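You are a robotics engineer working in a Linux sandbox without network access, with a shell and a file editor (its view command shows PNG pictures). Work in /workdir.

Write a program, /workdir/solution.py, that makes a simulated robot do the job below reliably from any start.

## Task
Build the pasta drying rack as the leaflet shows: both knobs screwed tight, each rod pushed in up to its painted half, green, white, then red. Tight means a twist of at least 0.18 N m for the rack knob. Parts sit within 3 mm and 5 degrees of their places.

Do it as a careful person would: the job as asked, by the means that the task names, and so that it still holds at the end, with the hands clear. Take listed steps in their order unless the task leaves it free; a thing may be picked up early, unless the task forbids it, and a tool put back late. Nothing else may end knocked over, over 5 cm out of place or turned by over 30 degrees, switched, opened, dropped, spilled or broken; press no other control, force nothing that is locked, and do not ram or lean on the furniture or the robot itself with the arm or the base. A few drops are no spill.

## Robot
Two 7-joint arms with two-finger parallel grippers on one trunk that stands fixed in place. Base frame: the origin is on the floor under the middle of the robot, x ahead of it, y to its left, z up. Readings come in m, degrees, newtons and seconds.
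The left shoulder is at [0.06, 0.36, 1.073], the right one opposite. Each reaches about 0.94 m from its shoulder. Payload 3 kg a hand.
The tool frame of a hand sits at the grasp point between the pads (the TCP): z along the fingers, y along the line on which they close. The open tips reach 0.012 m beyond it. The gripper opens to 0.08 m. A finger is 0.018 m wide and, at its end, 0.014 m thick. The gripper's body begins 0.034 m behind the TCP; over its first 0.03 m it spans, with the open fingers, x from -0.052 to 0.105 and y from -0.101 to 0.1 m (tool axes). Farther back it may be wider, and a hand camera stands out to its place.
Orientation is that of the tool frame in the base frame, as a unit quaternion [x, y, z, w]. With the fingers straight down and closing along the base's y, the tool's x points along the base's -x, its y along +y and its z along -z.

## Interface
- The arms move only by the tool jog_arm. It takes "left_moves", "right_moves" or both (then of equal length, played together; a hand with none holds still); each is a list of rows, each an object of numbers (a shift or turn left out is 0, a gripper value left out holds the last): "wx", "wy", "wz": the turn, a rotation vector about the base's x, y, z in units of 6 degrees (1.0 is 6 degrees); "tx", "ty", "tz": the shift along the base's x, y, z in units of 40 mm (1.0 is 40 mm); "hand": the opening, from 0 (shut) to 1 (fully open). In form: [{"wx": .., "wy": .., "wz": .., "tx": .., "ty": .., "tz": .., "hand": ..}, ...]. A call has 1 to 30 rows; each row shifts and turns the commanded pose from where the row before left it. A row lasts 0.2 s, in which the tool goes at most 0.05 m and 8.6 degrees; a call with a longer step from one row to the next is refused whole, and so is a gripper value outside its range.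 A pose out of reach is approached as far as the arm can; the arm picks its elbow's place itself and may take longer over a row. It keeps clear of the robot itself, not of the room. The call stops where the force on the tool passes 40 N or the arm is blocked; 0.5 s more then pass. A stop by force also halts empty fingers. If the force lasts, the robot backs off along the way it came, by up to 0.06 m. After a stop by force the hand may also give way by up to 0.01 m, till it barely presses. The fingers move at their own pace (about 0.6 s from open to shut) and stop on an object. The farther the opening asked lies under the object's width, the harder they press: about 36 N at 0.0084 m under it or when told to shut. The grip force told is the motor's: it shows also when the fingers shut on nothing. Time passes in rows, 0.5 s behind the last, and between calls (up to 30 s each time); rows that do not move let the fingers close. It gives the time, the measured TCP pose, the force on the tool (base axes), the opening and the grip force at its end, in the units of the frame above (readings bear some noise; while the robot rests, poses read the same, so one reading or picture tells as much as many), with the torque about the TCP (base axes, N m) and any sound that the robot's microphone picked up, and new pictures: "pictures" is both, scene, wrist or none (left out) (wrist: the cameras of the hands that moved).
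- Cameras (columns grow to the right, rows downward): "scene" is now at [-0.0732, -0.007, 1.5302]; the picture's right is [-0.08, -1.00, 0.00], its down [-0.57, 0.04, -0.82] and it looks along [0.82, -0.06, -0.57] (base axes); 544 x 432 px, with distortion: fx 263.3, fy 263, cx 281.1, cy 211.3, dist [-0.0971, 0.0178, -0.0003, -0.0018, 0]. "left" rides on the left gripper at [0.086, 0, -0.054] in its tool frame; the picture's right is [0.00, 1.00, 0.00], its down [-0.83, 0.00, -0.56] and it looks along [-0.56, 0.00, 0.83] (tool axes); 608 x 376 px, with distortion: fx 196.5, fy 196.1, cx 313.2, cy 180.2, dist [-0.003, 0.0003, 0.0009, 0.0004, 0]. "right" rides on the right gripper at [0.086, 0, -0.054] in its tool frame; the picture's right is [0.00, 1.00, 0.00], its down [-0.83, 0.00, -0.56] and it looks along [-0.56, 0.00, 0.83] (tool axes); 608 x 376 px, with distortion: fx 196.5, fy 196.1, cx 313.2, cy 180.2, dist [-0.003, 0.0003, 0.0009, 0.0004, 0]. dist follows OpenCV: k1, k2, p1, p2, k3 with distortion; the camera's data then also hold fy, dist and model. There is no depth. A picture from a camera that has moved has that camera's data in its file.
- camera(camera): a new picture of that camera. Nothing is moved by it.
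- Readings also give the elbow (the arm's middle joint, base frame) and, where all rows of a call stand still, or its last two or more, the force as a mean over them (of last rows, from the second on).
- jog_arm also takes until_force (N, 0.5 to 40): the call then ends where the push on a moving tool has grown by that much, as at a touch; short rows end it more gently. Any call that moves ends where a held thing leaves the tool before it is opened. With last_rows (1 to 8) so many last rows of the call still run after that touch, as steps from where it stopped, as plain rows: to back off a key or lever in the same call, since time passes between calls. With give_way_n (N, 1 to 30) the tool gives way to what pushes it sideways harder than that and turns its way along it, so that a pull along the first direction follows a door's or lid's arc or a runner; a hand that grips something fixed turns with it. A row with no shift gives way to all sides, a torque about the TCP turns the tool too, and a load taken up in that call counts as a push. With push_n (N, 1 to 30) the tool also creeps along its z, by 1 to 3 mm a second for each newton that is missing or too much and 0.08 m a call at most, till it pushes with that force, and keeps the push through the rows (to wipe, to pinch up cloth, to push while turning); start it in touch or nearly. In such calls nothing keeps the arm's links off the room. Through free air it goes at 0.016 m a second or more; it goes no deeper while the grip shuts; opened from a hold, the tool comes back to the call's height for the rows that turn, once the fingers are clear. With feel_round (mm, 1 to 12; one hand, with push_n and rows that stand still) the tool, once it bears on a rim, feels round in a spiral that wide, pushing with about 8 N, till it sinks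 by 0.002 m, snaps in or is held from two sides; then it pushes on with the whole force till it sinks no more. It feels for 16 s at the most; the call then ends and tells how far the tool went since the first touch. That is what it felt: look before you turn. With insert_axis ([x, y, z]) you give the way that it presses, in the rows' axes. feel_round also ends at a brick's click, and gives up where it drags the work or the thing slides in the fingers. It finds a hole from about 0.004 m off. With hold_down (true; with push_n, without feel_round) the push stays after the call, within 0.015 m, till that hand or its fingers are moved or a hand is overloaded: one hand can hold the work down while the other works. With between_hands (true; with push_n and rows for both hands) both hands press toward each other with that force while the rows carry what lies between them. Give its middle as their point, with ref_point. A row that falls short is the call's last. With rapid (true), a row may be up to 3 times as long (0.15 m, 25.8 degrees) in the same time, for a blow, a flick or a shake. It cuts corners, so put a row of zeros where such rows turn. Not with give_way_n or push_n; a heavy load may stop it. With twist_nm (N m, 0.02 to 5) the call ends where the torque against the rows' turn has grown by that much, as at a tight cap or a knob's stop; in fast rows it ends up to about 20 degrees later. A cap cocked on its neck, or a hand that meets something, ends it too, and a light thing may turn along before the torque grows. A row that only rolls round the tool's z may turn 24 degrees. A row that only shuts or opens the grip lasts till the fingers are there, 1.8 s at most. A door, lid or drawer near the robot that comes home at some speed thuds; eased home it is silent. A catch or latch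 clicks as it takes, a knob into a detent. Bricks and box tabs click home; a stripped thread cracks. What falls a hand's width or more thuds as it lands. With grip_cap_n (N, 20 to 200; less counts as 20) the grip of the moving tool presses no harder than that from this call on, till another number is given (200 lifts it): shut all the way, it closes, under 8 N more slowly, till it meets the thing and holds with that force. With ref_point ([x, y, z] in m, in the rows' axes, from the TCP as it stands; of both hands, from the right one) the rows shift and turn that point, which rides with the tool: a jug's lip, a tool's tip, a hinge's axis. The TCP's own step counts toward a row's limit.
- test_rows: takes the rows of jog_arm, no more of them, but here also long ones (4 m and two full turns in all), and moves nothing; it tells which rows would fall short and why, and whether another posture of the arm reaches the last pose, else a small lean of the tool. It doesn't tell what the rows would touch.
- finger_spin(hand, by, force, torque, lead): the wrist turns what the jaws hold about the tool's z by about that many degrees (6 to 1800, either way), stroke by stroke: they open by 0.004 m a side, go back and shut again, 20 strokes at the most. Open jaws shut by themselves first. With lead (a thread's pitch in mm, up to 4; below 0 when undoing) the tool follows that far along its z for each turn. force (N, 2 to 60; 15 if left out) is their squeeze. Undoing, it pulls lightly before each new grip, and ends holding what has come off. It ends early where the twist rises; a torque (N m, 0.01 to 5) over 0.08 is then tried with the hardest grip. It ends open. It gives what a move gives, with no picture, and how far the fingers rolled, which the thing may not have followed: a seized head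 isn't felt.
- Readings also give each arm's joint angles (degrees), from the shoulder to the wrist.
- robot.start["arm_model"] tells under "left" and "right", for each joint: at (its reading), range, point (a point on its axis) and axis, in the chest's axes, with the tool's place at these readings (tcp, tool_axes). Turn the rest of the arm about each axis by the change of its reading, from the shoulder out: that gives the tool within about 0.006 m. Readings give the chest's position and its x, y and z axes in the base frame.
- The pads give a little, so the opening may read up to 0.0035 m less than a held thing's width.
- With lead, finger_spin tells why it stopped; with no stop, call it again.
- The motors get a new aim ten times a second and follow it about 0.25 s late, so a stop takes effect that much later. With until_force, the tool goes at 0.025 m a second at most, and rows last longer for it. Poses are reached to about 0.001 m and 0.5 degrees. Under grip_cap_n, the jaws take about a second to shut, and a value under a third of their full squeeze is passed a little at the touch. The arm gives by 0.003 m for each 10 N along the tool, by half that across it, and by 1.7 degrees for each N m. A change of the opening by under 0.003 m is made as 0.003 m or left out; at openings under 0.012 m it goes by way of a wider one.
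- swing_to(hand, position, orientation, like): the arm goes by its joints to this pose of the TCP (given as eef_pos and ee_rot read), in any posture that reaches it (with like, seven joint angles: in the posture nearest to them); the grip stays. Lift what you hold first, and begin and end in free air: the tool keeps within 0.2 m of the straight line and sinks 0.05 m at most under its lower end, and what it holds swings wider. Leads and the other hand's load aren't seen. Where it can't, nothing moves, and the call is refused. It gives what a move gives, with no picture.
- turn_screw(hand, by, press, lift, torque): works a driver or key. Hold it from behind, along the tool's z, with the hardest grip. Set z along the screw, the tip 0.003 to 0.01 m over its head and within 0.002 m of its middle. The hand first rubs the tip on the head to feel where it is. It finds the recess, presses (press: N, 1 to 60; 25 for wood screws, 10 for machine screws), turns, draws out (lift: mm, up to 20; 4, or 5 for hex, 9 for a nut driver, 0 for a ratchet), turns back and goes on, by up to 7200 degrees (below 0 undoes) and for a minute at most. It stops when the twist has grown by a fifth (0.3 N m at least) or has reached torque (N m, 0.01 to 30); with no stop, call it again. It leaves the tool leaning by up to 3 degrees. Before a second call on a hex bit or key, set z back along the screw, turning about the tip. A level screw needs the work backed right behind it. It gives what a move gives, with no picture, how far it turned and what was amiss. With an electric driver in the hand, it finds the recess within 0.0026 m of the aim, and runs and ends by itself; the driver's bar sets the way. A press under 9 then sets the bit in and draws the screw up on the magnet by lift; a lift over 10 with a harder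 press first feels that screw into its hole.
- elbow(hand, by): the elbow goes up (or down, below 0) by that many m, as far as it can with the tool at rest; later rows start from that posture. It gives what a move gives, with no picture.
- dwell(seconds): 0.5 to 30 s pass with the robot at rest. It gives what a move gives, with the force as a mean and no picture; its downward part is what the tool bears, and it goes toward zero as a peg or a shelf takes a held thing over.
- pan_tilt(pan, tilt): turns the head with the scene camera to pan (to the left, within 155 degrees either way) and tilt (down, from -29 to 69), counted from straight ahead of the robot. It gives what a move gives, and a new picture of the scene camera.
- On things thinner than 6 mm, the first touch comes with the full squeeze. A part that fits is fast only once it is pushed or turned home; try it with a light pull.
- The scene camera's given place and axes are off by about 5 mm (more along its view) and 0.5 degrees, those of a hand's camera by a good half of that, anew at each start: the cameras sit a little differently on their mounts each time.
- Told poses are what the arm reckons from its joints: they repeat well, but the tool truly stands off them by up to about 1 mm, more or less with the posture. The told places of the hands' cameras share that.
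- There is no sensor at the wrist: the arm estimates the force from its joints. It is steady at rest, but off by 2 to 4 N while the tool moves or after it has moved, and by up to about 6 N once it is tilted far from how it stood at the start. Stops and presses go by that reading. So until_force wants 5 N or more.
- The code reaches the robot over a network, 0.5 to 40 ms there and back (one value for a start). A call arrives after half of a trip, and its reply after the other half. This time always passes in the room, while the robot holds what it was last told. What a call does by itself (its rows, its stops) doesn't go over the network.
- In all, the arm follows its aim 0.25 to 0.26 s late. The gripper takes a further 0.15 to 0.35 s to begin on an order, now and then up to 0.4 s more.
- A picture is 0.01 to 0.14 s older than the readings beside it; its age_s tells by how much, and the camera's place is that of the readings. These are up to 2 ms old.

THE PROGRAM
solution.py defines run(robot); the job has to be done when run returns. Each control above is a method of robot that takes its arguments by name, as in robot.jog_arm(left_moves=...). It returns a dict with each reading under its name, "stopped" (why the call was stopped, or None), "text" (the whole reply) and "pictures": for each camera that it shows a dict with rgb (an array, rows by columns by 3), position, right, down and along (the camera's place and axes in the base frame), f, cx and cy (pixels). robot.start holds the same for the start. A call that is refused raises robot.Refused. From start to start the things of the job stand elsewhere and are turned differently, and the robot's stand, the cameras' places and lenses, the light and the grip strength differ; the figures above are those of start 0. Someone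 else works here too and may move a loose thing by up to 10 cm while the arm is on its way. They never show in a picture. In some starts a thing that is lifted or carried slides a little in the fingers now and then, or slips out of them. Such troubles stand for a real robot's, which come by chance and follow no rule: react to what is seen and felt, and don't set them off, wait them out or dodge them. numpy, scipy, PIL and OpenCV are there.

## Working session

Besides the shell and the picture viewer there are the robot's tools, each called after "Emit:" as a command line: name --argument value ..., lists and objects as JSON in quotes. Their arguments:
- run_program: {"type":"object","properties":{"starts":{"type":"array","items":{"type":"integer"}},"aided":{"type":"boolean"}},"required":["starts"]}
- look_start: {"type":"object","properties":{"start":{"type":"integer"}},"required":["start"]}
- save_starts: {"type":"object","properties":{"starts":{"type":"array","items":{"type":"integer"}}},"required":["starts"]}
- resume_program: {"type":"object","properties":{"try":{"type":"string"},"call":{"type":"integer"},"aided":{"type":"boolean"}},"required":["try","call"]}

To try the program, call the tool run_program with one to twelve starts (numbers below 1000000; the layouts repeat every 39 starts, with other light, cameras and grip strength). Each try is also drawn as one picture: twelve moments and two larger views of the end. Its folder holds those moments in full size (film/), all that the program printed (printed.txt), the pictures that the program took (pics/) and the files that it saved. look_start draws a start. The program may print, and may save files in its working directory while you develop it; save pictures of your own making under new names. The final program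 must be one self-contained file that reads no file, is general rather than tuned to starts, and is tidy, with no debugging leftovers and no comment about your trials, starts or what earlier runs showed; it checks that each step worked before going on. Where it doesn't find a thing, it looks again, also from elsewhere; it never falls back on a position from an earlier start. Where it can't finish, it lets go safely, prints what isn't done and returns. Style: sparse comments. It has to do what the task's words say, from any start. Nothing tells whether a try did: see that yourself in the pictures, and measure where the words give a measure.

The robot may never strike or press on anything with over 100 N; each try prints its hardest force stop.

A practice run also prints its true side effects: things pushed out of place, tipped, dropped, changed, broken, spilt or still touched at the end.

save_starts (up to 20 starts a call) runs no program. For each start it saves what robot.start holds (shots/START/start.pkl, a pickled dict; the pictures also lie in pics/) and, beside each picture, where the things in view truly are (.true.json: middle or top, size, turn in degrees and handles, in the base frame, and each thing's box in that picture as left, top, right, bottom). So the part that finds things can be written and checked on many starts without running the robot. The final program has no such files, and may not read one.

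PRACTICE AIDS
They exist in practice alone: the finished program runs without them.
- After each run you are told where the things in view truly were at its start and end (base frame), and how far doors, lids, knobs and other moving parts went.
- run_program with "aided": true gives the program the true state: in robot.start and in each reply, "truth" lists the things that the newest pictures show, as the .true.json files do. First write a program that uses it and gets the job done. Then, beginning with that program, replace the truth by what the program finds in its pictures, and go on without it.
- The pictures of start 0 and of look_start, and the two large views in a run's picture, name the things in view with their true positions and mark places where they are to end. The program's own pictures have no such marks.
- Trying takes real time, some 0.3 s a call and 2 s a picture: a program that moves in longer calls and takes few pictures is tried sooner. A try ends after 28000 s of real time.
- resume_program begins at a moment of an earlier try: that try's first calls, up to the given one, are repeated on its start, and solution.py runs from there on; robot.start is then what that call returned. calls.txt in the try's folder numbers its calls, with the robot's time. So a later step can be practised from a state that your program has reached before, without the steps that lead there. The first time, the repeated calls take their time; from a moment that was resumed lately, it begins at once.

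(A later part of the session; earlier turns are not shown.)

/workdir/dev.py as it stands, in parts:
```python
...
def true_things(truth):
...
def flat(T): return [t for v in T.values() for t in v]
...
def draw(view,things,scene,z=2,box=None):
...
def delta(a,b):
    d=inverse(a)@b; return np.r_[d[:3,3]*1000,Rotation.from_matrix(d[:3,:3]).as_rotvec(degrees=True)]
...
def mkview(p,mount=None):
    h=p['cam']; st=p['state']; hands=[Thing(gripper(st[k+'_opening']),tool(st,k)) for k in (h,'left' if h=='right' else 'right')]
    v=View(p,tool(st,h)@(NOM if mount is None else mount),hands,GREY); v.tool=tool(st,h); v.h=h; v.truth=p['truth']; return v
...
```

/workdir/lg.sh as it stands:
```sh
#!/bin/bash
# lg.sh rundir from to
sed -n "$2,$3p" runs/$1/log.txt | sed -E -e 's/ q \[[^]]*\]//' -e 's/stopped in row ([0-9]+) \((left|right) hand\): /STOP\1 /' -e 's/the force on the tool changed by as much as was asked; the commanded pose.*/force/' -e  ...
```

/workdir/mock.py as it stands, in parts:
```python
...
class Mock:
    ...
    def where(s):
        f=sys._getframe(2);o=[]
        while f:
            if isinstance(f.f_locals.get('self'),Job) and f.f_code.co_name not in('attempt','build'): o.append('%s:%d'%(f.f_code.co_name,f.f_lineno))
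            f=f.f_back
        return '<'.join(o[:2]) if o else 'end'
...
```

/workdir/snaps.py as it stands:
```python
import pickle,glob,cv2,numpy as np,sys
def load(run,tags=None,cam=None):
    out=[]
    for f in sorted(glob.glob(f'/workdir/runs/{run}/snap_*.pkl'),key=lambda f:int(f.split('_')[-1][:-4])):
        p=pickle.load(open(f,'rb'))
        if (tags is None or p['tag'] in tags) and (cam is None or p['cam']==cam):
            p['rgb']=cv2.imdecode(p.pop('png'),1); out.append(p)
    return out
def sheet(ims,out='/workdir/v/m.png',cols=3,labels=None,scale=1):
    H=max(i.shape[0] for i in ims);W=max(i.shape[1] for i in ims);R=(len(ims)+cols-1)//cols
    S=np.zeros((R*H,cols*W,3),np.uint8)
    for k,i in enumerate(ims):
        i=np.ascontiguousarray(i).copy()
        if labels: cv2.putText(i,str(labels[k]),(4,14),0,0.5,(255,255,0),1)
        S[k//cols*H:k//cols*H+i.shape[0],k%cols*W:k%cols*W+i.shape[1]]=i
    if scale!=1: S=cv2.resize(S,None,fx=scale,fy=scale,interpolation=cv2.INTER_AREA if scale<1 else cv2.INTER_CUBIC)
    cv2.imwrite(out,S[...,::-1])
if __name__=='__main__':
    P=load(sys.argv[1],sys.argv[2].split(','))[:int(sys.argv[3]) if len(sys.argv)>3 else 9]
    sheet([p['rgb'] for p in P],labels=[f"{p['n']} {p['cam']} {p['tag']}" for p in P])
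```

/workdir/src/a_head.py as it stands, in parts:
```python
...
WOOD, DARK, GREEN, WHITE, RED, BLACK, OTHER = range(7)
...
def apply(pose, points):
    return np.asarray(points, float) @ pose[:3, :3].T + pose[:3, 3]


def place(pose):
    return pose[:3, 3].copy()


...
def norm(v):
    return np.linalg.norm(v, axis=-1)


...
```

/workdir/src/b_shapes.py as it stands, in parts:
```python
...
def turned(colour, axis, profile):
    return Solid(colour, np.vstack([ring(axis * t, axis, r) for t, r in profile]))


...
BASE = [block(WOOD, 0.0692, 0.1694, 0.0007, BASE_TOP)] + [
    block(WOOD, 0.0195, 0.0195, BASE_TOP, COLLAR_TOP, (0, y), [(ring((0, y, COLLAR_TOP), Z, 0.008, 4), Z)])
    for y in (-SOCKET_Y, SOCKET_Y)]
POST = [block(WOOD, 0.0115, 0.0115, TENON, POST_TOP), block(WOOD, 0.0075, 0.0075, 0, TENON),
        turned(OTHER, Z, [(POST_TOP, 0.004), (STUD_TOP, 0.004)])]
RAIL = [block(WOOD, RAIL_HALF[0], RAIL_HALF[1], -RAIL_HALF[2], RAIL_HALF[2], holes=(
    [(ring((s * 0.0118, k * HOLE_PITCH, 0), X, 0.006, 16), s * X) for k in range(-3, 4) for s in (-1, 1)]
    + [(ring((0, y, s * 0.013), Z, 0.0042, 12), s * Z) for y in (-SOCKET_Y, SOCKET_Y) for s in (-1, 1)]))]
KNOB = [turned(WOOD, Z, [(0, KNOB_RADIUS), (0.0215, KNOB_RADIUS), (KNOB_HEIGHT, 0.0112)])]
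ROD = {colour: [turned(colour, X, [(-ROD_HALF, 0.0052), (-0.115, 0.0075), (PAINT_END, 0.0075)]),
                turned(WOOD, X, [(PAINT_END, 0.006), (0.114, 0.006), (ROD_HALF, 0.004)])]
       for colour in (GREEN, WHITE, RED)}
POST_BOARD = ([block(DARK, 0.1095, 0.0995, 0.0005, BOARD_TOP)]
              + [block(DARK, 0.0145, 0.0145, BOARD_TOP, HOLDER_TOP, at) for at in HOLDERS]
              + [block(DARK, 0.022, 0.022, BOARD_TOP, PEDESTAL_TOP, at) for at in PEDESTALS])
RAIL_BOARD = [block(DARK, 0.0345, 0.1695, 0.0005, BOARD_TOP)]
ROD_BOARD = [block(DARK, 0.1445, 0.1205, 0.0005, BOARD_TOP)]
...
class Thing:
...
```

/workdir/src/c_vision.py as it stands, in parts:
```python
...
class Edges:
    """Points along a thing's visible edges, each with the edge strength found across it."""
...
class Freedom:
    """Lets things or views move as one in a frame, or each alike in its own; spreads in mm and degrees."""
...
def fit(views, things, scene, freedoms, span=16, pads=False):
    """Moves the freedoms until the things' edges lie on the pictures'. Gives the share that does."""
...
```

View /workdir/v/m.png

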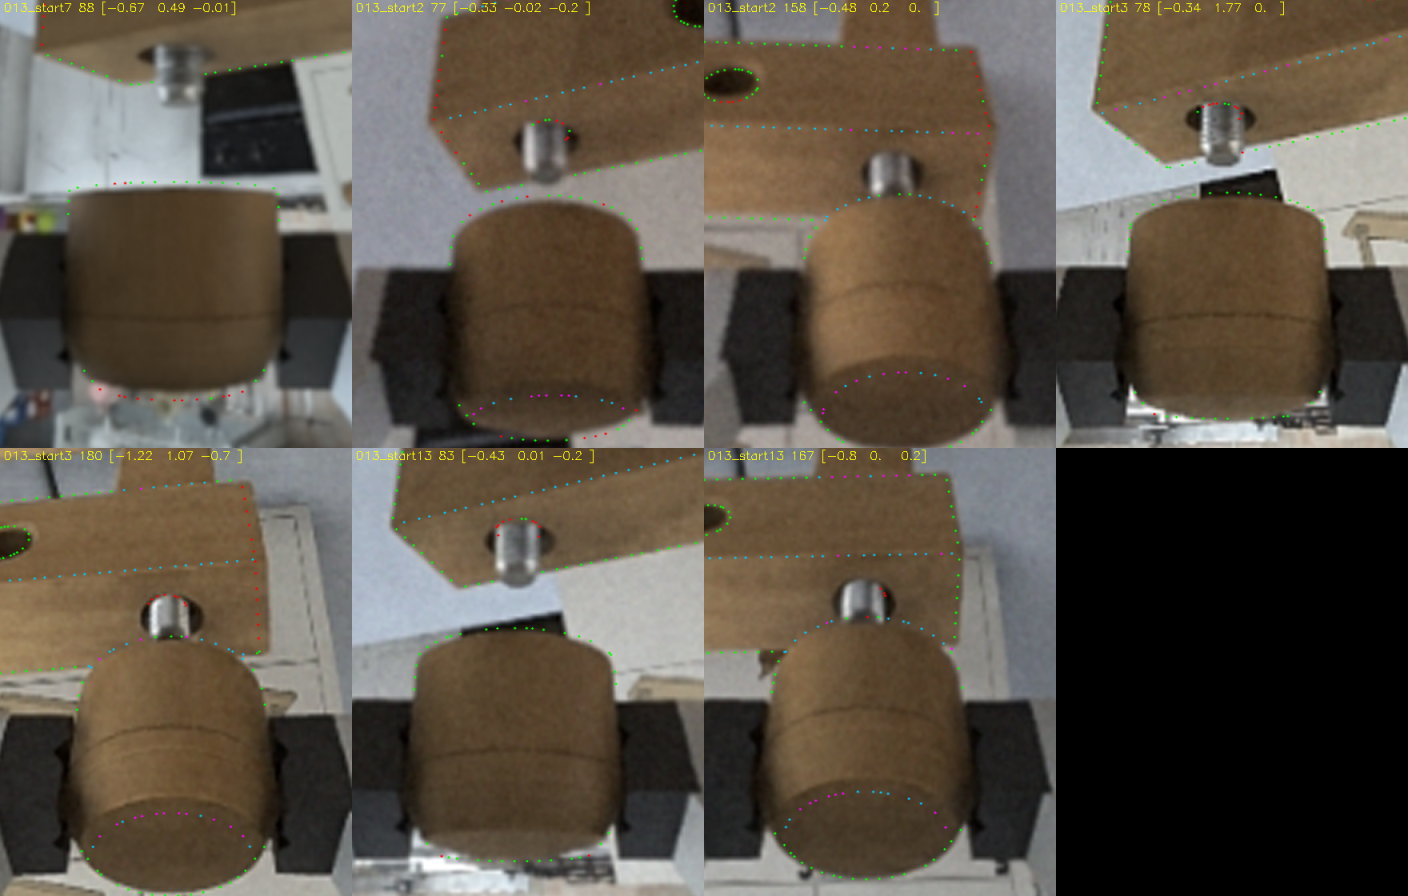

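```bash
cd /workdir && cat > d2.py <<'E'
from dev import *
import dev
from scipy.optimize import minimize
data=[]
for run in ('013_start7','013_start2','013_start3','013_start13'):
  for p in load(run,['set_knob/start_knob','start_knob/pick']):
    v=mkview(p,p['mount']); T=true_things(p['truth'])
    k=min(T['knob'],key=lambda t:norm(place(t.pose)-place(v.tool)))
    est=min([s for s in p['scene'] if s[0]=='knob'],key=lambda s:norm(s[1][:3,3]-place(v.tool)))[1]
    data.append((p['tag'],v,T,k,est))
def shape(a): return [turned(WOOD,Z,[(0,a[0]/1e3),(a[1]/1e3,a[0]/1e3),(a[3]/1e3,a[2]/1e3)])]
def ev(a,show=False):
    S=shape(a); tot=0
    for tag,v,T,k,est in data:
        if 'pick' in tag: continue
        k.solids=S; k.pose=est
        s=fit([v],[k],flat(T),[Freedom([k],(4,.3,4,.2,2,.2),v.tool)],20)
        e=Edges(v,k,flat(T),3); b=e.score.argmax(1); r=e.found[np.arange(len(b)),b]; ok=e.score.max(1)>0.2
        res=np.mean(np.where(ok,np.minimum(r*r,1),1))
        d=(apply(k.pose,0.0135*Z)-apply(k.true,0.0135*Z))*1000
        dt=delta(est,k.pose)
        if show: print('%.2f res %.2f'%(s,res),d,dt)
        tot+=res+0.05*min(d@d,9)
    return tot
a=np.array([16,21.5,11.2,27.]); print(ev(a,True))
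best=ev(a)
for it in range(3):
  for i,st in enumerate((0.15,1,0.4,0.3)):
    for sg in (-1,1):
        while True:
            b=a.copy(); b[i]+=sg*st/(1+it*.5); c=ev(b)
            if c<best: a,best=b,c
            else: break
  print(a,best)
ev(a,True)
E
python3 d2.py
```

```text
0.63 res 0.27 [ 3.81 -1.67  0.04] [4.75 0.47 0.02 0.07 0.84 0.01]
0.97 res 0.46 [ 1.96 -0.77 -0.84] [ 2.05  0.07 -0.65 -0.    1.49  0.  ]
0.97 res 0.45 [ 1.21  0.33 -0.99] [ 0.94  0.09 -0.98 -0.    3.18 -0.  ]
0.92 res 0.33 [0.78 1.25 0.07] [ 1.1   0.02  0.07 -0.01  0.56  0.  ]
0.97 res 0.46 [ 0.33  0.88 -1.45] [ 0.85 -0.03 -0.73 -0.02  3.05  0.  ]
0.95 res 0.32 [ 1.24 -0.79 -0.52] [ 1.71 -0.1  -0.32 -0.    0.58 -0.  ]
1.00 res 0.44 [ 0.65 -0.31 -0.28] [ 1.02 -0.25 -0.47 -0.03  1.9  -0.  ]
3.9676036705216813
[15.7 21.5 11.2 26.7] 3.3739712933963864
[15.7 21.5 11.2 26.7] 3.3739712933963864
[15.7 21.5 11.4 26.7] 3.278089455910606
0.84 res 0.23 [ 3.16 -1.19  0.2 ] [4.07 0.54 0.18 0.06 0.32 0.01]
1.00 res 0.47 [ 0.81 -0.39 -0.45] [ 0.49  0.03 -0.24 -0.02  2.95  0.01]
1.00 res 0.39 [-0.01  0.32 -0.27] [-0.25  0.11 -0.26  0.01  3.06 -0.  ]
0.97 res 0.31 [-0.28  1.74  0.41] [ 0.   -0.    0.41  0.01  0.29  0.  ]
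1.00 res 0.39 [-0.79  1.01 -0.63] [-0.57 -0.01  0.11 -0.    4.29  0.01]
0.90 res 0.27 [-0.09 -0.3  -0.05] [ 0.3  -0.15  0.16  0.02  0.58  0.  ]
1.00 res 0.43 [-0.23 -0.13  0.31] [ 0.21 -0.11  0.11 -0.02  1.56 -0.  ]
```

```bash
cd /workdir && cat > d2.py <<'E'
from dev import *
data=[]
for run in ('013_start7','013_start2','013_start3','013_start13'):
  for p in load(run,['set_knob/start_knob','start_knob/pick']):
    v=mkview(p,p['mount']); T=true_things(p['truth'])
    k=min(T['knob'],key=lambda t:norm(place(t.pose)-place(v.tool)))
    est=min([s for s in p['scene'] if s[0]=='knob'],key=lambda s:norm(s[1][:3,3]-place(v.tool)))[1]
    data.append((p['tag'],v,T,k,est))
print([t for t in p['truth'] if 'knob' in t['name']][0])
def shape(a): return [turned(WOOD,Z,[(0,a[0]/1e3),(a[1]/1e3,a[0]/1e3),(a[4]/1e3,a[5]/1e3),(a[3]/1e3,a[2]/1e3)])]
def ev(a,show=False,sp=(1,.5,1,.1,.2,.1)):
    S=shape(a); tot=0; ims=[]
    for tag,v,T,k,est in data:
        k.solids=S; k.pose=est if 'pick' not in tag else k.true
        s=fit([v],[k],flat(T),[Freedom([k],sp,v.tool)],8)
        e=Edges(v,k,flat(T),3); b=e.score.argmax(1); r=e.found[np.arange(len(b)),b]; ok=e.score.max(1)>0.15
        res=np.mean(np.where(ok,np.minimum(r*r,1.5),0.7))
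        d=(apply(k.pose,0.0135*Z)-apply(k.true,0.0135*Z))*1000
        dt=delta(est,k.pose)
        if show and 'pick' not in tag: print('%.2f res %.2f'%(s,res),d,dt); ims.append(draw(v,[k],flat(T),z=4,box=(265,195,365,295)))
        tot+=res
    if show: sheet(ims,cols=4,scale=0.8)
    return tot
a=np.array([15.8,18,12,26.5,23,14.5]); print(ev(a,True))
best=ev(a)
for it in range(3):
  for i,st in enumerate((0.15,1,0.5,0.4,1,0.4)):
    for sg in (-1,1):
        while True:
            b=a.copy(); b[i]+=sg*st/(1+it*.5); c=ev(b)
            if c<best: a,best=b,c
            else: break
  print(a,best)
ev(a,True,(4,.3,4,.2,2,.2))
E
python3 d2.py
```

```text
{'name': 'rack knob', 'centre': [0.818, 0.043, 1.001], 'size': [0.032, 0.032, 0.027], 'yaw': -73.0, 'tilt': 0, 'foot_top_z': [0.988, 1.015]}
0.92 res 0.31 [ 2.67 -0.97  0.28] [3.61 0.47 0.26 0.   0.   0.  ]
0.97 res 0.70 [ 1.43 -0.66 -0.6 ] [ 1.85 -0.   -0.42 -0.01  0.07 -0.  ]
1.00 res 0.68 [ 0.41  0.39 -0.75] [ 0.87  0.17 -0.75 -0.    0.08 -0.  ]
0.97 res 0.45 [-0.12  1.72  0.44] [ 0.22  0.05  0.44  0.    0.   -0.  ]
1.00 res 0.73 [-1.74  1.1  -0.64] [-0.52 -0.03  0.06 -0.    0.03  0.  ]
0.89 res 0.50 [ 0.21 -0.41 -0.07] [ 0.76 -0.15  0.13  0.01 -0.02 -0.  ]
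1.00 res 0.71 [-0.55 -0.21  0.24] [ 0.25 -0.2   0.04 -0.    0.06  0.  ]
8.052987170192445
[16.4 18.  11.5 26.5 24.  14.5] 3.9742897263933834
[16.3  19.33 11.17 26.5  24.   14.5 ] 3.4841016057205154
[16.3  20.33 11.42 26.1  24.   14.3 ] 3.210881209368953
1.00 res 0.11 [ 1.53 -0.79  0.59] [ 2.68  0.03  0.58 -0.   -0.54  0.  ]
1.00 res 0.28 [ 2.16 -0.81 -0.46] [ 2.91  0.1  -0.28 -0.01 -1.26  0.  ]
0.93 res 0.30 [ 1.5   0.42 -0.72] [ 2.26  0.18 -0.73  0.02 -1.21 -0.  ]
1.00 res 0.27 [1.51 0.92 0.32] [ 2.67  0.05  0.33  0.02 -2.68  0.  ]
1.00 res 0.27 [ 0.41  0.9  -0.96] [ 1.67  0.01 -0.26 -0.01 -0.13 -0.  ]
0.95 res 0.28 [ 1.96 -1.14 -0.34] [ 3.21 -0.16 -0.13 -0.01 -2.4  -0.  ]
1.00 res 0.26 [ 0.92 -0.25  0.07] [ 1.98 -0.17 -0.13 -0.02 -1.04  0.  ]
```

View /workdir/v/m.png

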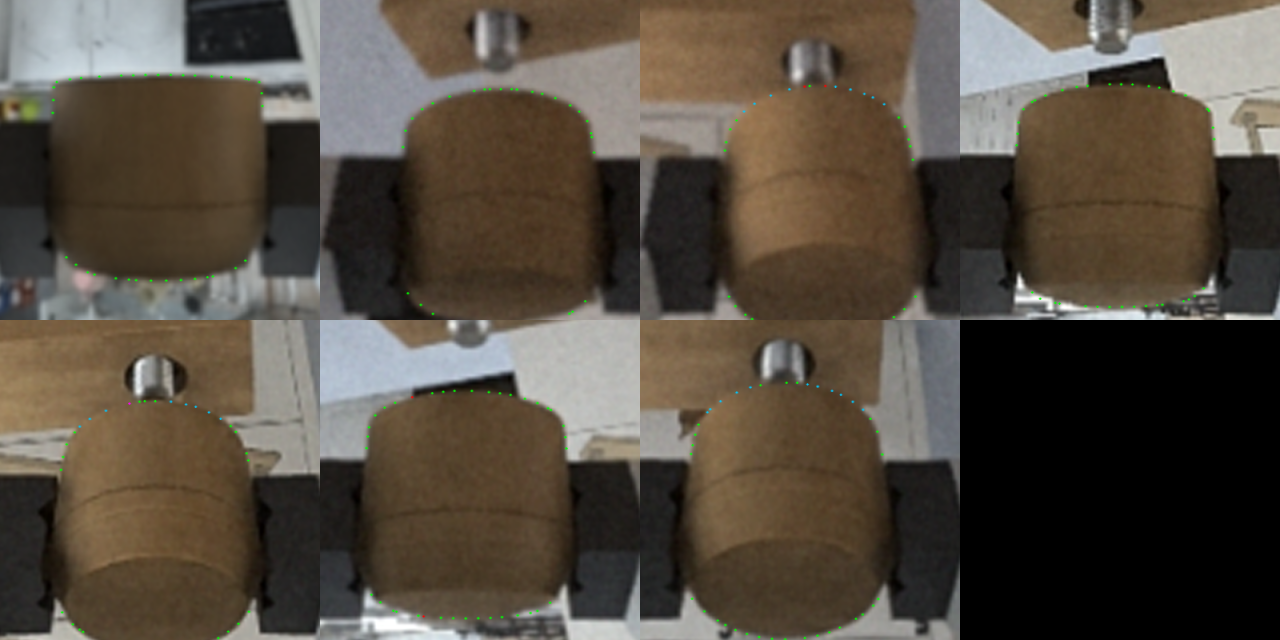

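```bash
cd /workdir && sed -i '/^a=np.array/,$d' d2.py && cat >> d2.py <<'E'
for a in ([15.9,19.8,11.15,25.6,23.4,13.95],[15.9,19,11.1,25.8,23.4,13.9],[15.85,19.5,11.1,25.6,23.4,13.9]):
    print(a, ev(np.array(a),True,(4,.3,4,.2,2,.2)))
a=[15.9,19.8,11.15,25.6,23.4,13.95]
for tag,v,T,k,est in data:
    if 'pick' in tag:
        k.solids=shape(a); k.pose=k.true; s=fit([v],[k],flat(T),[Freedom([k],(4,4,0,0,0,0),k.pose)],24); print('%.2f'%s,delta(k.true,k.pose)[:3])
for run in ('013_start2','013_start3','013_start13'):
  for p in load(run,['set_knob/knob_gap']):
    v=mkview(p,p['mount']); T=true_things(p['truth']); k=min(T['knob'],key=lambda t:norm(place(t.pose)-place(v.tool)))
    rack=T['base']+T['rail']+T['post']; 
    fit([v],rack,flat(T),[Freedom(rack+[k],(3,3,0,0,0,1),rack[0].pose)],16); b=k.pose; out=[]
    for S in (KNOB,shape(a)):
        k.solids=S; k.pose=b; s=fit([v],[k],flat(T),[Freedom([k],(.3,.3,4,0,0,0),k.pose)],16); out.append('%.2f dz %.1f'%(s,delta(b,k.pose)[2]))
    print(run,p['n'],k.true[2,3],out)
E
python3 d2.py
```

```text
{'name': 'rack knob', 'centre': [0.818, 0.043, 1.001], 'size': [0.032, 0.032, 0.027], 'yaw': -73.0, 'tilt': 0, 'foot_top_z': [0.988, 1.015]}
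1.00 res 0.11 [-0.2   0.12  0.71] [ 0.72 -0.08  0.72 -0.   -0.54  0.  ]
1.00 res 0.25 [-0.   -0.14  0.64] [ 0.61  0.    0.83 -0.   -1.12  0.  ]
0.93 res 0.25 [-0.62  0.3   0.88] [ 0.03  0.1   0.88 -0.01 -0.71 -0.01]
1.00 res 0.28 [-0.57  1.9   1.01] [ 0.28  0.02  1.02  0.02 -2.33 -0.  ]
0.97 res 0.27 [-1.74  1.11  0.67] [-0.47 -0.02  1.37 -0.01 -0.23  0.  ]
0.92 res 0.36 [-0.08 -0.25  0.32] [ 0.8  -0.11  0.53 -0.02 -1.6  -0.  ]
0.97 res 0.28 [-1.01 -0.18  1.66] [-0.02 -0.21  1.46 -0.02 -0.81  0.01]
[15.9, 19.8, 11.15, 25.6, 23.4, 13.95] 3.0790289496689827
0.97 res 0.17 [ 0.11 -0.05  0.54] [ 0.94 -0.07  0.55 -0.01  0.05  0.  ]
0.94 res 0.30 [ 0.58 -0.27  0.19] [ 1.02  0.08  0.38 -0.   -0.34  0.  ]
0.94 res 0.28 [-0.58  0.24  0.82] [-0.21  0.04  0.82  0.01  0.5  -0.  ]
1.00 res 0.29 [-0.71  2.02  1.02] [-0.05  0.07  1.02  0.02 -1.66  0.  ]
1.00 res 0.28 [-1.54  1.1   0.56] [-0.7  -0.    1.26 -0.01  1.63 -0.  ]
0.95 res 0.36 [ 0.06 -0.31  0.21] [ 0.86 -0.12  0.41 -0.06 -1.22  0.  ]
0.97 res 0.25 [-0.88 -0.15  1.59] [-0.31 -0.17  1.39 -0.03  0.98  0.  ]
[15.9, 19, 11.1, 25.8, 23.4, 13.9] 3.627384075566449
1.00 res 0.12 [-0.28  0.17  0.68] [ 0.59 -0.08  0.69 -0.   -0.38  0.  ]
0.97 res 0.25 [-0.19 -0.04  0.68] [ 0.27  0.03  0.88 -0.01 -0.55 -0.  ]
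0.93 res 0.31 [-0.81  0.26  1.04] [-0.25  0.06  1.04 -0.02 -0.3  -0.01]
1.00 res 0.26 [-0.88  2.07  1.11] [-0.14  0.04  1.12  0.   -2.02  0.  ]
1.00 res 0.22 [-1.84  1.15  0.76] [-0.7   0.01  1.46 -0.01  0.31  0.  ]
0.92 res 0.34 [-0.53 -0.09  0.52] [ 0.38 -0.14  0.73 -0.01 -1.82  0.  ]
1.00 res 0.18 [-1.41 -0.15  1.94] [-0.52 -0.2   1.73 -0.02 -0.38  0.  ]
[15.85, 19.5, 11.1, 25.6, 23.4, 13.9] 3.2951953341954106
0.76 [ 3.79 -4.13  0.  ]
0.90 [ 2.89 -1.14  0.  ]
0.92 [ 1.09 -0.29  0.  ]
0.91 [-0.12 -0.12  0.  ]
0.97 [0.27 0.58 0.  ]
0.87 [ 2.3  -2.33  0.  ]
1.00 [ 0.28 -0.72  0.  ]
013_start2 83 0.9954999999999999 ['1.00 dz -0.9', '1.00 dz 0.2']
013_start2 147 0.9874999999999999 ['1.00 dz -0.7', '1.00 dz 0.7']
013_start2 164 0.9954999999999999 ['1.00 dz -0.5', '1.00 dz 0.2']
013_start2 204 0.9874999999999999 ['0.95 dz -0.3', '1.00 dz 0.3']
013_start3 84 0.9954999999999999 ['1.00 dz -1.6', '1.00 dz -0.1']
013_start3 169 0.9874999999999999 ['1.00 dz -0.5', '1.00 dz 0.9']
013_start3 186 0.9954999999999999 ['0.95 dz -0.3', '0.95 dz -0.1']
013_start3 226 0.9874999999999999 ['1.00 dz -0.9', '1.00 dz 0.7']
013_start13 89 0.9954999999999999 ['1.00 dz -0.7', '1.00 dz 0.5']
013_start13 156 0.9874999999999999 ['1.00 dz -0.3', '1.00 dz 1.0']
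013_start13 173 0.9954999999999999 ['0.95 dz -0.5', '0.90 dz 0.6']
013_start13 216 0.9874999999999999 ['1.00 dz -0.8', '1.00 dz 0.8']
```

```bash
cd /workdir && ./lg.sh 013_start13 270 330 170
```

```text
      fit 0.0s 0.95 green d0.8 err[-0.3 0.1 -0.5] 0.2
220 t474 l fetch_rod/pick [665.9 -67.5 793.0] e [-1.0 -1.3 0.3] [-0.3 0.3 0.5] F [-2 0 0] Tz -0.17 o22.4 
221 t475 l fetch_rod/pick [665.9 -67.5 792.9] e [-1.0 -1.3 0.2] [-0.3 0.3 0.5] F [-2 -1 -1] Tz -0.21 o13.9 
222 t476 l set_rod/fetch_rod [665.4 -67.3 832.9] e [-1.5 -1.1 0.2] [-0.3 0.3 0.5] F [-2 1 1] Tz -0.29 o13.9 
223 look left set_rod/fetch_rod
      fit 0.0s 0.98 green d1.7 err[-0.3 0.1 0.4] 0.4
224 t477 l set_rod/fetch_rod [560.2 -68.0 942.1] e [-1.0 -1.4 -0.5] [-0.1 0.2 0.3] F [-2 2 2] Tz -0.31 o13.9 
225 t480 l set_rod [580.1 289.8 1021.6] e [-0.9 -1.3 0.9] [-0.0 0.1 0.5] F [-1 -0 1] Tz -0.21 o13.9 
226 t481 l set_rod [610.5 289.7 976.3] e [-0.6 -1.4 0.8] [-0.1 0.1 0.3] F [-1 1 0] Tz -0.38 o13.9 
227 look left set_rod
      fit 0.0s 1.00 green d9.3 err[0.7 0.2 0.1] 0.7 tilt88
      fit 0.2s 0.90 base d0.9 err[-1.0 -1.0] 0.7; rail d0.9 err[0.0 -1.0 -0.0] 0.7
228 t482 l set_rod [632.2 289.2 975.8] e [-0.8 -1.4 0.4] [-0.3 0.1 0.6] F [-1 -0 2] Tz -0.23 o13.9 
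229 look left set_rod
      fit 0.2s 0.96 base d0.7 err[-0.5 -0.4] 0.6; rail d0.7 err[0.1 -0.0 -0.0] 0.6
230 t485 l set_rod [738.7 288.5 976.4] e [-0.3 -1.6 1.0] [-0.4 0.2 0.6] F [-3 0 1] Tz -0.28 o13.9 
231 t486 l set_rod [752.5 288.6 976.3] e [-0.4 -1.4 1.1] [-0.4 0.2 0.6] F [-3 4 -0] Tz -0.25 o13.9 
232 t488 l set_rod [737.6 289.2 1012.3] e [0.3 -0.9 0.2] [0.0 0.3 0.6] F [-2 -0 0] Tz -0.3 o19.7 
233 t489 l set_rod [685.1 288.3 1047.4] e [0.3 -0.8 -0.6] [-0.2 -0.2 0.7] F [-2 -0 -0] Tz -0.06 o19.7 
234 look left set_rod
      fit 0.2s 0.99 base d0.7 err[-1.1 -0.1] 0.7; rail d0.6 err[-1.1 -0.1 -0.0] 0.7
      fit 0.0s 1.00 green d2.8 err[-2.9 0.4 -0.1] -0.1 tilt92
235 t492 l set_rod/fetch_rod [598.5 -212.6 954.5] e [-0.5 -1.9 1.5] [0.0 -0.0 0.3] F [-3 -0 2] Tz -0.07 o22.8 
236 t493 l fetch_rod/pick [652.8 -211.3 864.2] e [0.4 -0.6 1.2] [-0.2 0.3 0.4] F [2 2 0] Tz -0.24 o22.8 
237 look left fetch_rod/pick
      fit 0.0s 0.91 green d2.2 err[0.3 0.2 -0.5] 0.4
238 t495 l fetch_rod/pick [653.2 -210.0 792.2] e [0.7 -0.9 -0.0] [-0.2 -0.0 0.5] F [-2 1 2] Tz -0.14 o22.8 
239 t496 l fetch_rod/pick [653.2 -210.0 792.0] e [0.7 -0.9 -0.2] [-0.2 -0.0 0.5] F [-2 1 2] Tz -0.14 o13.9 
240 t498 l set_rod/fetch_rod [652.8 -209.8 833.0] e [0.3 -0.7 0.8] [-0.2 0.1 0.5] F [1 2 -1] Tz -0.23 o13.9 
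241 look left set_rod/fetch_rod
      fit 0.0s 0.95 green d1.1 err[-0.0 -0.1 -0.2] -0.3
242 t499 l set_rod/fetch_rod [546.7 -210.1 942.8] e [0.0 -1.2 0.4] [-0.2 -0.0 0.3] F [-0 0 -1] Tz -0.25 o13.9 
243 t502 l set_rod [565.6 254.9 1019.0] e [-0.5 -1.2 -0.5] [-0.1 0.0 0.3] F [-0 1 1] Tz 0.02 o13.9 
244 t503 l set_rod [595.7 255.4 975.5] e [-0.6 -0.6 0.7] [-0.1 -0.1 0.4] F [-1 1 1] Tz -0.15 o13.9 
245 look left set_rod
      fit 0.0s 0.59 green d4.2 err[-2.0 -0.0 11.1] -0.2 tilt86
      fit 0.2s 0.94 base d1.1 err[-1.2 0.3] 0.8; rail d1.0 err[-1.2 0.3 -0.0] 0.8
246 t504 l set_rod [621.0 255.3 970.6] e [-0.2 -0.6 -0.5] [-0.1 0.1 0.4] F [-4 0 0] Tz -0.27 o13.9 
247 look left set_rod
      fit 0.2s 0.96 base d0.9 err[-0.3 -0.1] 0.8; rail d0.5 err[-0.7 -0.0 -0.0] 0.8
248 t507 l set_rod [726.1 254.4 970.9] e [-1.1 -1.0 -0.5] [-0.1 -0.0 0.3] F [-4 0 -3] Tz -0.3 o13.9 
249 t508 l set_rod [740.4 254.3 971.5] e [-1.0 -1.0 -0.0] [-0.2 -0.1 0.3] F [-3 1 -1] Tz -0.31 o13.9 
250 t510 l set_rod [726.5 254.7 1008.6] e [-1.0 -0.7 -0.4] [-0.1 -0.0 0.4] F [-0 0 -1] Tz -0.26 o20.1 
251 t511 l set_rod [683.3 253.4 1047.4] e [-0.9 -1.2 -0.6] [0.0 -0.1 0.6] F [1 1 -2] Tz -0.43 o20.1 
252 look left set_rod
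      fit 0.2s 0.98 base d0.7 err[-0.5 -0.3] 0.8; rail d0.7 err[-0.5 -0.3 -0.0] 0.8
      fit 0.0s 0.05 green d0.2 err[-1.6 -34.2 -0.0] -0.3 tilt92
      fit 0.0s 0.05 green d7.3 err[5.8 -34.3 -0.0] -0.2 tilt92
FAILED a rod is not in its hole
253 t512 l  [683.4 253.4 1047.9] e [-0.8 -1.2 -0.1] [-0.1 -0.0 0.6] F [0 1 -1] Tz -0.43 o27.9 
254 t513 l  [669.7 253.6 1084.9] e [-0.8 -1.0 -0.7] [0.0 -0.0 0.6] F [-1 2 1] Tz -0.27 o27.9 
255 t516 l  [477.9 499.0 1099.5] e [-2.1 -1.0 -0.5] [-0.0 -0.1 0.3] F [2 -1 -0] Tz -0.19 o27.9 
256 t517 r  [480.4 -499.2 1099.7] e [0.4 0.8 -0.3] [0.3 0.3 -0.1] F [-0 1 -1] Tz 0.12 o79.9 
257 t518 r  [480.3 -499.4 1139.6] e [0.3 0.6 -0.4] [0.3 0.3 -0.1] F [0 0 -2] Tz -0.03 o79.9 
258 t519 r  [480.5 -499.1 1100.2] e [0.5 0.9 0.2] [0.3 0.3 -0.1] F [1 2 -0] Tz -0.01 o79.9 
259 t522 l set_rod/fetch_rod [597.9 252.3 1136.3] e [-1.3 -1.8 -0.2] [-0.1 0.1 0.6] F [-1 2 -2] Tz -0.16 o22.8 
260 look left set_rod/fetch_rod
      fit 0.0s 0.03 green d2.0 err[-0.4 -34.8 -0.0] 0.2 tilt92
FAILED a part is not to be seen
261 t522 l  [598.2 252.7 1136.4] e [-1.0 -1.4 -0.1] [-0.2 0.1 0.6] F [-2 1 -2] Tz -0.14 o30.9 
262 t524 l  [584.4 252.8 1173.5] e [-1.1 -1.4 -0.6] [-0.2 -0.0 0.6] F [-1 1 -2] Tz -0.41 o30.9 
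```

```bash
cd /workdir && cat > d3.py <<'E'
from dev import *
run=sys.argv[1]; ns=[int(a) for a in sys.argv[2].split(',')]; box=tuple(int(a) for a in sys.argv[3].split(',')) if len(sys.argv)>3 else None
z=int(sys.argv[4]) if len(sys.argv)>4 else (2 if box else 1)
SOL=dict(base=BASE, post=POST, rail=RAIL, knob=KNOB, green=ROD[GREEN], white=ROD[WHITE], red=ROD[RED], pboard=POST_BOARD, rboard=RAIL_BOARD, dboard=ROD_BOARD)
ims=[]
for n in ns:
    p=pickle.load(open(f'runs/{run}/snap_{n:03d}.pkl','rb')); p['rgb']=cv2.imdecode(p.pop('png'),1)
    v=mkview(p,p['mount']); S=[Thing(SOL[k],P) for k,P in p['scene']]
    ims.append(draw(v,S,S,z=z,box=box))
sheet(ims,cols=min(len(ims),3 if box else 2),labels=ns)
E
python3 d3.py 013_start13 227,229,241,245,247,252 200,0,430,300
```

```text
(no output)
```

View /workdir/v/m.png

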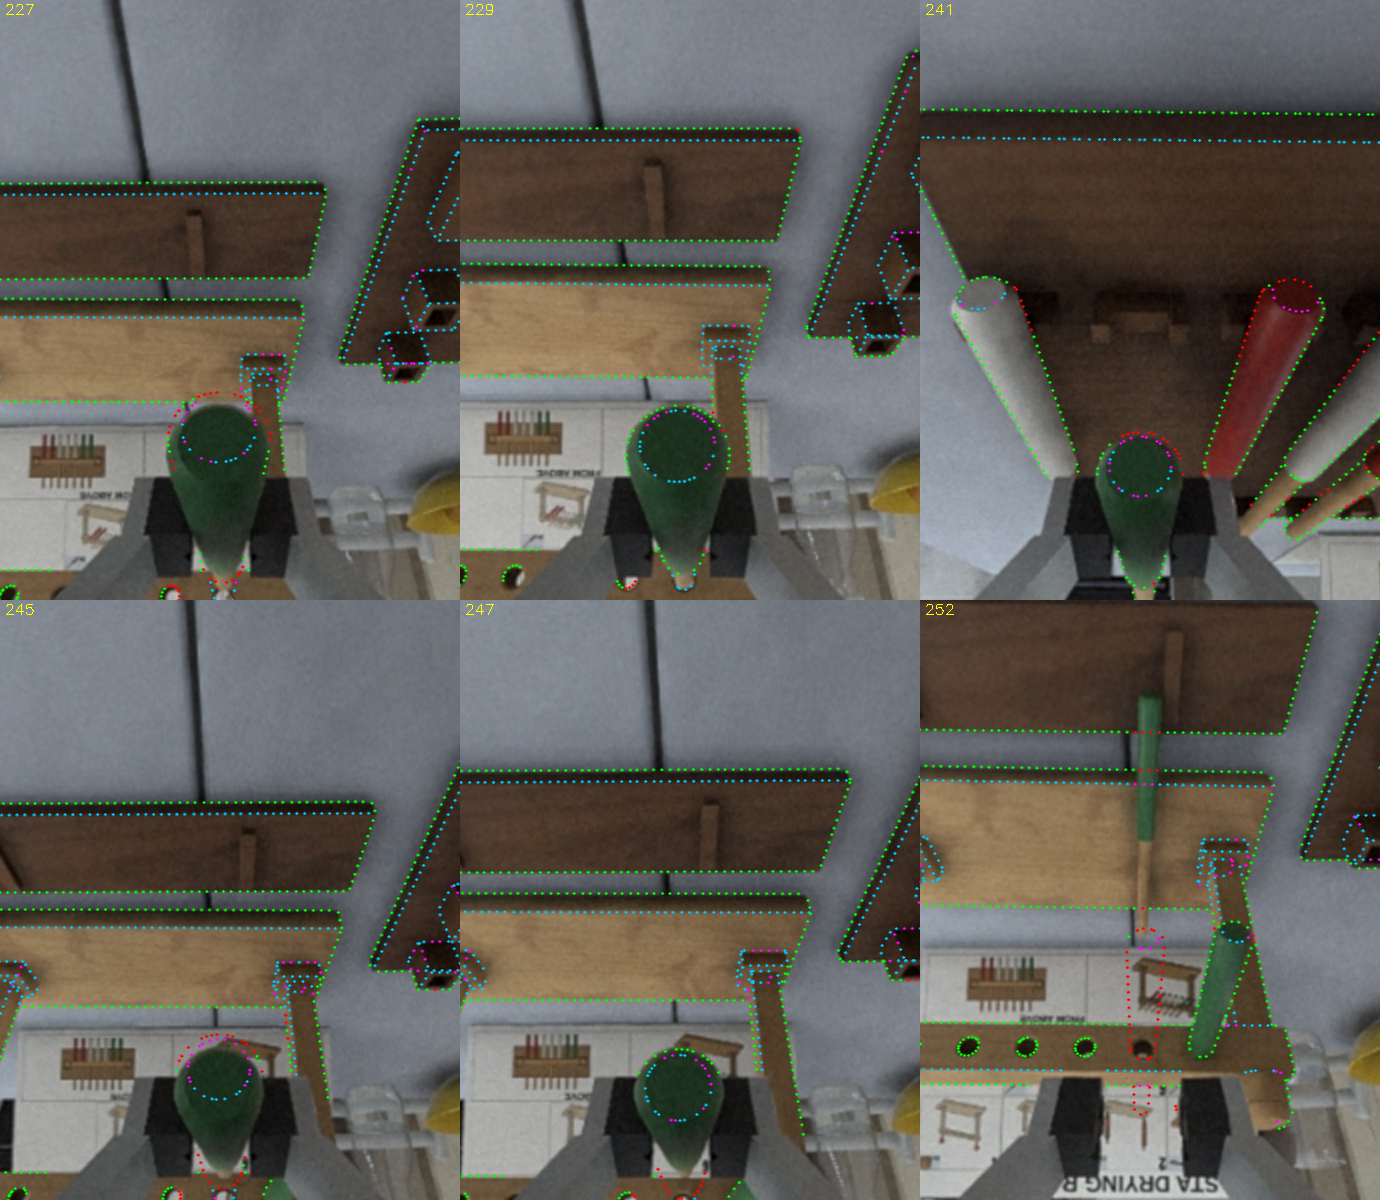

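```bash
cd /workdir && for r in 2 3; do echo start $r; awk '/fetch_rod\/pick/ && /o13|o14/ {print $1,$2,$3} /look .* set_rod(\/fetch_rod)?$/ {getline a; if (a ~ /green|white|red/) print "   ",$1,a; else {getline b; if (b ~ /green|white|red/) print "   gap",$1,b}}' runs/013_start$r/log.txt | sed 's/      fit 0..s//' | cut -c1-90; done; grep mount runs/013_start*/log.txt
```

```text
start 2
209 t468 l
    211  0.95 green d1.4 err[-1.0 -0.1 0.5] 0.3
    215  1.00 green d1.1 err[0.4 0.5 0.4] -0.4
   gap 222  0.96 green d4.1 err[-3.0 -0.2 -0.1] -0.6 tilt92
227 t493 l
    229  0.92 green d2.8 err[1.3 0.2 -0.3] 0.4
    233  0.94 green d0.7 err[0.5 0.2 0.6] -0.2
   gap 240  0.98 green d3.5 err[-2.6 0.0 0.0] 0.5 tilt92
245 t516 l
    247  0.87 white d1.7 err[-1.0 -0.0 0.7] -0.0
    251  0.61 white d2.4 err[-2.9 -0.3 0.6] -0.3
   gap 258  0.87 white d4.3 err[-3.7 -0.2 0.1] -0.6 tilt92
263 t541 l
    265  0.92 white d1.4 err[-1.6 -0.2 0.4] 0.0
    269  0.63 white d1.9 err[-2.8 -0.4 0.9] 0.5
   gap 276  0.75 white d0.6 err[-0.2 -0.4 0.0] -0.2 tilt92
282 t566 r
    284  0.86 white d2.3 err[-1.2 0.2 1.1] -0.0
    288  0.62 white d1.7 err[-2.1 -0.5 0.5] -0.1
   gap 295  0.72 white d3.8 err[-3.0 -1.0 0.2] -2.2 tilt92
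300 t591 r
    302  0.92 red d1.0 err[-0.8 -0.5 0.8] -0.0
    306  0.97 red d1.0 err[-0.1 -0.3 0.4] -0.3
   gap 313  1.00 red d3.3 err[-2.4 -1.1 -0.0] -0.8 tilt92
318 t611 r
    320  0.87 red d1.2 err[-0.3 -0.5 -0.3] 0.1
    324  0.96 red d1.0 err[-0.3 -0.1 -0.1] -0.0
   gap 331  0.84 red d3.4 err[-3.0 -0.8 -0.0] -0.9 tilt92
start 3
231 t489 l
    233  0.98 green d1.2 err[-0.9 1.6 0.7] 0.2
    237  1.00 green d1.3 err[-0.4 0.4 0.1] -0.0 tilt91
   gap 244  0.98 green d3.5 err[-3.9 1.7 -0.1] 0.1 tilt92
250 t512 r
    252  0.96 green d1.9 err[1.0 0.2 0.4] 0.5
    256  0.97 green d1.1 err[-0.2 0.2 0.2] 0.1
   gap 263  0.95 green d3.2 err[-2.6 0.4 0.1] -1.0 tilt92
268 t536 r
    270  0.69 white d2.1 err[-1.4 0.5 0.9] -0.0
    274  0.61 white d5.2 err[-5.5 -0.0 1.5] 0.1
   gap 281  0.91 white d3.7 err[-2.7 0.9 0.1] -1.0 tilt92
286 t559 r
    288  0.88 white d2.0 err[-0.2 0.8 1.6] 0.2
    292  0.78 white d2.7 err[-3.0 0.4 1.4] 0.4
   gap 299  0.79 white d4.1 err[-3.4 0.8 0.2] -1.1 tilt92
304 t582 r
    306  0.85 white d2.1 err[-1.0 1.2 1.4] 0.2
    310  0.97 white d0.9 err[-0.4 1.2 1.4] -0.4
   gap 317  0.96 white d4.0 err[-3.8 0.7 0.1] -0.1 tilt92
322 t607 r
    324  0.98 red d1.7 err[0.5 1.0 1.4] 0.1
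    328  1.00 red d0.9 err[0.0 0.5 0.7] 0.0
   gap 335  0.98 red d4.0 err[-2.5 0.6 -0.1] -0.4 tilt92
340 t628 r
    342  0.96 red d1.7 err[-0.4 0.5 0.5] -0.2
    346  0.84 red d0.9 err[-0.5 1.3 1.0] 0.2
   gap 353  0.98 red d3.3 err[-2.7 0.8 -0.0] -0.3 tilt92
runs/013_start0/log.txt:mount left [85.8 0.7 -55.2]
runs/013_start0/log.txt:mount right [85.0 -1.0 -57.5]
runs/013_start13/log.txt:122 t211 l set_knob [821.1 43.2 1008.3] e [2.1 -0.9 -0.6] [0.1 0.2 -0.2] F [-1 0 3] Tz 0.06 o30.6 q [11 57 15 46 11 69 -70] stopped in row 16 (left hand): the torque grew by the amount asked; the commanded pose is now the measured one
runs/013_start13/log.txt:143 t271 l set_knob [817.7 43.2 1006.7] e [-1.3 -0.9 0.3] [0.2 0.0 87.6] F [1 4 1] Tz -0.46 o30.3 q [36 45 -18 70 1 44 29] stopped in row 6 (left hand): the torque grew by the amount asked; the commanded pose is now the measured one
runs/013_start13/log.txt:146 t276 l set_knob [819.4 45.0 1005.8] e [0.4 0.9 -0.6] [0.0 0.1 111.4] F [0 -0 1] Tz -0.14 o30.9 q [41 52 -25 60 -0 56 54] stopped in row 3 (left hand): the torque grew by the amount asked; the commanded pose is now the measured one
runs/013_start13/log.txt:149 t281 l set_knob [819.1 44.3 1007.0] e [0.1 0.2 0.6] [0.1 -0.1 6.8] F [-0 3 2] Tz -0.17 o30.6 q [41 53 -26 57 -1 59 57] stopped in row 6 (left hand): the torque grew by the amount asked; the commanded pose is now the measured one
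runs/013_start13/log.txt:152 t288 l set_knob [819.3 44.2 1006.0] e [0.3 0.1 -0.4] [0.1 -0.1 4.5] F [-1 2 1] Tz -0.3 o30.6 q [40 52 -25 59 -1 57 55] stopped in row 7 (left hand): the torque grew by the amount asked; the commanded pose is now the measured one
runs/013_start13/log.txt:188 t381 l set_knob [820.7 323.8 1011.6] e [0.5 -0.4 1.4] [-0.2 0.3 145.0] F [-2 1 -1] Tz -0.05 o30.3 q [10 46 -13 60 10 75 -29] stopped in row 14 (left hand): the torque grew by the amount asked; the commanded pose is now the measured one
runs/013_start13/log.txt:203 t441 l set_knob [820.1 324.2 1005.7] e [-0.1 -0.0 -0.8] [-0.1 -0.2 -141.9] F [-2 -1 1] Tz -0.5 o30.6 q [16 47 -24 61 18 76 41] stopped in row 5 (left hand): the torque grew by the amount asked; the commanded pose is now the measured one
runs/013_start13/log.txt:206 t445 l set_knob [820.4 324.2 1006.6] e [0.2 -0.0 0.1] [0.0 -0.1 -110.7] F [-2 0 1] Tz -0.22 o30.6 q [19 48 -27 60 21 76 71] stopped in row 2 (left hand): the torque grew by the amount asked; the commanded pose is now the measured one
runs/013_start13/log.txt:209 t452 l set_knob [820.2 324.7 1006.7] e [0.0 0.5 0.2] [-0.1 -0.1 4.3] F [-1 1 1] Tz -0.07 o30.6 q [18 47 -26 61 19 76 60] stopped in row 8 (left hand): the torque grew by the amount asked; the commanded pose is now the measured one
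runs/013_start13/log.txt:212 t458 l set_knob [821.0 324.5 1007.1] e [0.8 0.3 0.6] [-0.1 -0.1 6.2] F [-1 0 0] Tz -0.23 o30.6 q [18 47 -25 60 19 76 62] stopped in row 7 (left hand): the torque grew by the amount asked; the commanded pose is now the measured one
runs/013_start13/log.txt:mount left [86.0 0.9 -54.8]
runs/013_start13/log.txt:mount right [86.6 1.6 -51.8]
runs/013_start2/log.txt:128 t246 l set_knob [820.5 92.4 1007.4] e [0.5 -0.6 0.7] [0.0 -0.2 76.8] F [-0 -0 -1] Tz -0.15 o30.7 q [24 39 -6 80 3 36 2] stopped in row 10 (left hand): the torque grew by the amount asked; the commanded pose is now the measured one
runs/013_start2/log.txt:134 t263 l set_knob [820.2 93.4 1006.0] e [0.2 0.4 -0.7] [-0.0 0.1 109.2] F [-2 -0 -2] Tz -0.04 o31.4 q [36 43 -20 74 -3 45 41] stopped in row 6 (left hand): the torque grew by the amount asked; the commanded pose is now the measured one
runs/013_start2/log.txt:137 t267 l set_knob [819.1 92.5 1006.2] e [-0.9 -0.5 0.0] [0.2 -0.3 130.9] F [-2 1 -0] Tz -0.06 o30.7 q [39 49 -26 64 -3 58 63] stopped in row 3 (left hand): the torque grew by the amount asked; the commanded pose is now the measured one
runs/013_start2/log.txt:140 t272 l set_knob [819.9 93.6 1005.9] e [-0.1 0.6 -0.3] [0.2 0.0 12.0] F [-2 1 -1] Tz 0.09 o31.4 q [39 55 -28 53 -2 68 74] stopped in row 3 (left hand): the torque grew by the amount asked; the commanded pose is now the measured one
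runs/013_start2/log.txt:191 t434 l set_knob [820.1 373.8 1008.9] e [0.1 0.4 0.7] [-0.1 -0.0 118.9] F [1 0 0] Tz -0.04 o30.7 q [3 45 -6 61 4 74 -53] stopped in row 18 (left hand): the torque grew by the amount asked; the commanded pose is now the measured one
runs/013_start2/log.txt:194 t440 l set_knob [820.4 372.5 1006.6] e [0.4 -0.9 -0.3] [-0.1 -0.0 -120.6] F [-1 -2 0] Tz 0.04 o30.9 q [12 47 -22 61 17 75 63] stopped in row 3 (left hand): the torque grew by the amount asked; the commanded pose is now the measured one
runs/013_start2/log.txt:mount left [89.6 -4.7 -53.8]
runs/013_start2/log.txt:mount right [90.9 -0.8 -62.2]
runs/013_start28/log.txt:mount left [91.5 0.9 -61.4]
runs/013_start28/log.txt:mount right [85.2 -0.6 -54.3]
runs/013_start3/log.txt:156 t291 l set_knob [819.4 -6.5 1007.0] e [1.4 -0.2 0.8] [0.2 0.1 73.3] F [1 1 1] Tz -0.08 o30.6 q [42 53 -26 59 10 50 27] stopped in row 4 (left hand): the torque grew by the amount asked; the commanded pose is now the measured one
runs/013_start3/log.txt:159 t296 l set_knob [817.1 -6.2 1006.9] e [-0.9 0.1 0.7] [0.3 -0.3 72.2] F [-0 1 1] Tz 0.2 o30.6 q [42 52 -25 61 9 48 26] stopped in row 4 (left hand): the torque grew by the amount asked; the commanded pose is now the measured one
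runs/013_start3/log.txt:213 t457 l set_knob [819.2 275.0 1007.3] e [-0.1 0.4 0.2] [-0.3 -0.1 118.7] F [-1 1 2] Tz -0.2 o30.6 q [17 47 -18 60 13 75 -57] stopped in row 18 (left hand): the torque grew by the amount asked; the commanded pose is now the measured one
runs/013_start3/log.txt:216 t462 l set_knob [819.8 274.1 1006.3] e [0.5 -0.5 0.3] [0.1 0.1 -112.0] F [0 0 0] Tz -0.11 o30.6 q [26 51 -36 58 28 78 67] stopped in row 2 (left hand): the torque grew by the amount asked; the commanded pose is now the measured one
runs/013_start3/log.txt:219 t467 l set_knob [819.9 274.3 1006.4] e [0.6 -0.3 0.4] [0.1 -0.1 10.0] F [0 -0 -0] Tz -0.1 o30.6 q [26 51 -35 58 27 78 64] stopped in row 4 (left hand): the torque grew by the amount asked; the commanded pose is now the measured one
runs/013_start3/log.txt:222 t474 l set_knob [819.2 274.8 1006.2] e [-0.1 0.2 0.2] [0.1 -0.2 2.0] F [-1 -0 1] Tz -0.05 o31.0 q [25 50 -33 59 25 77 56] stopped in row 8 (left hand): the torque grew by the amount asked; the commanded pose is now the measured one
runs/013_start3/log.txt:mount left [89.2 0.0 -53.7]
runs/013_start3/log.txt:mount right [87.7 -0.1 -56.6]
runs/013_start7/log.txt:mount left [84.0 -0.4 -57.1]
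runs/013_start7/log.txt:mount right [92.2 0.3 -61.3]
```

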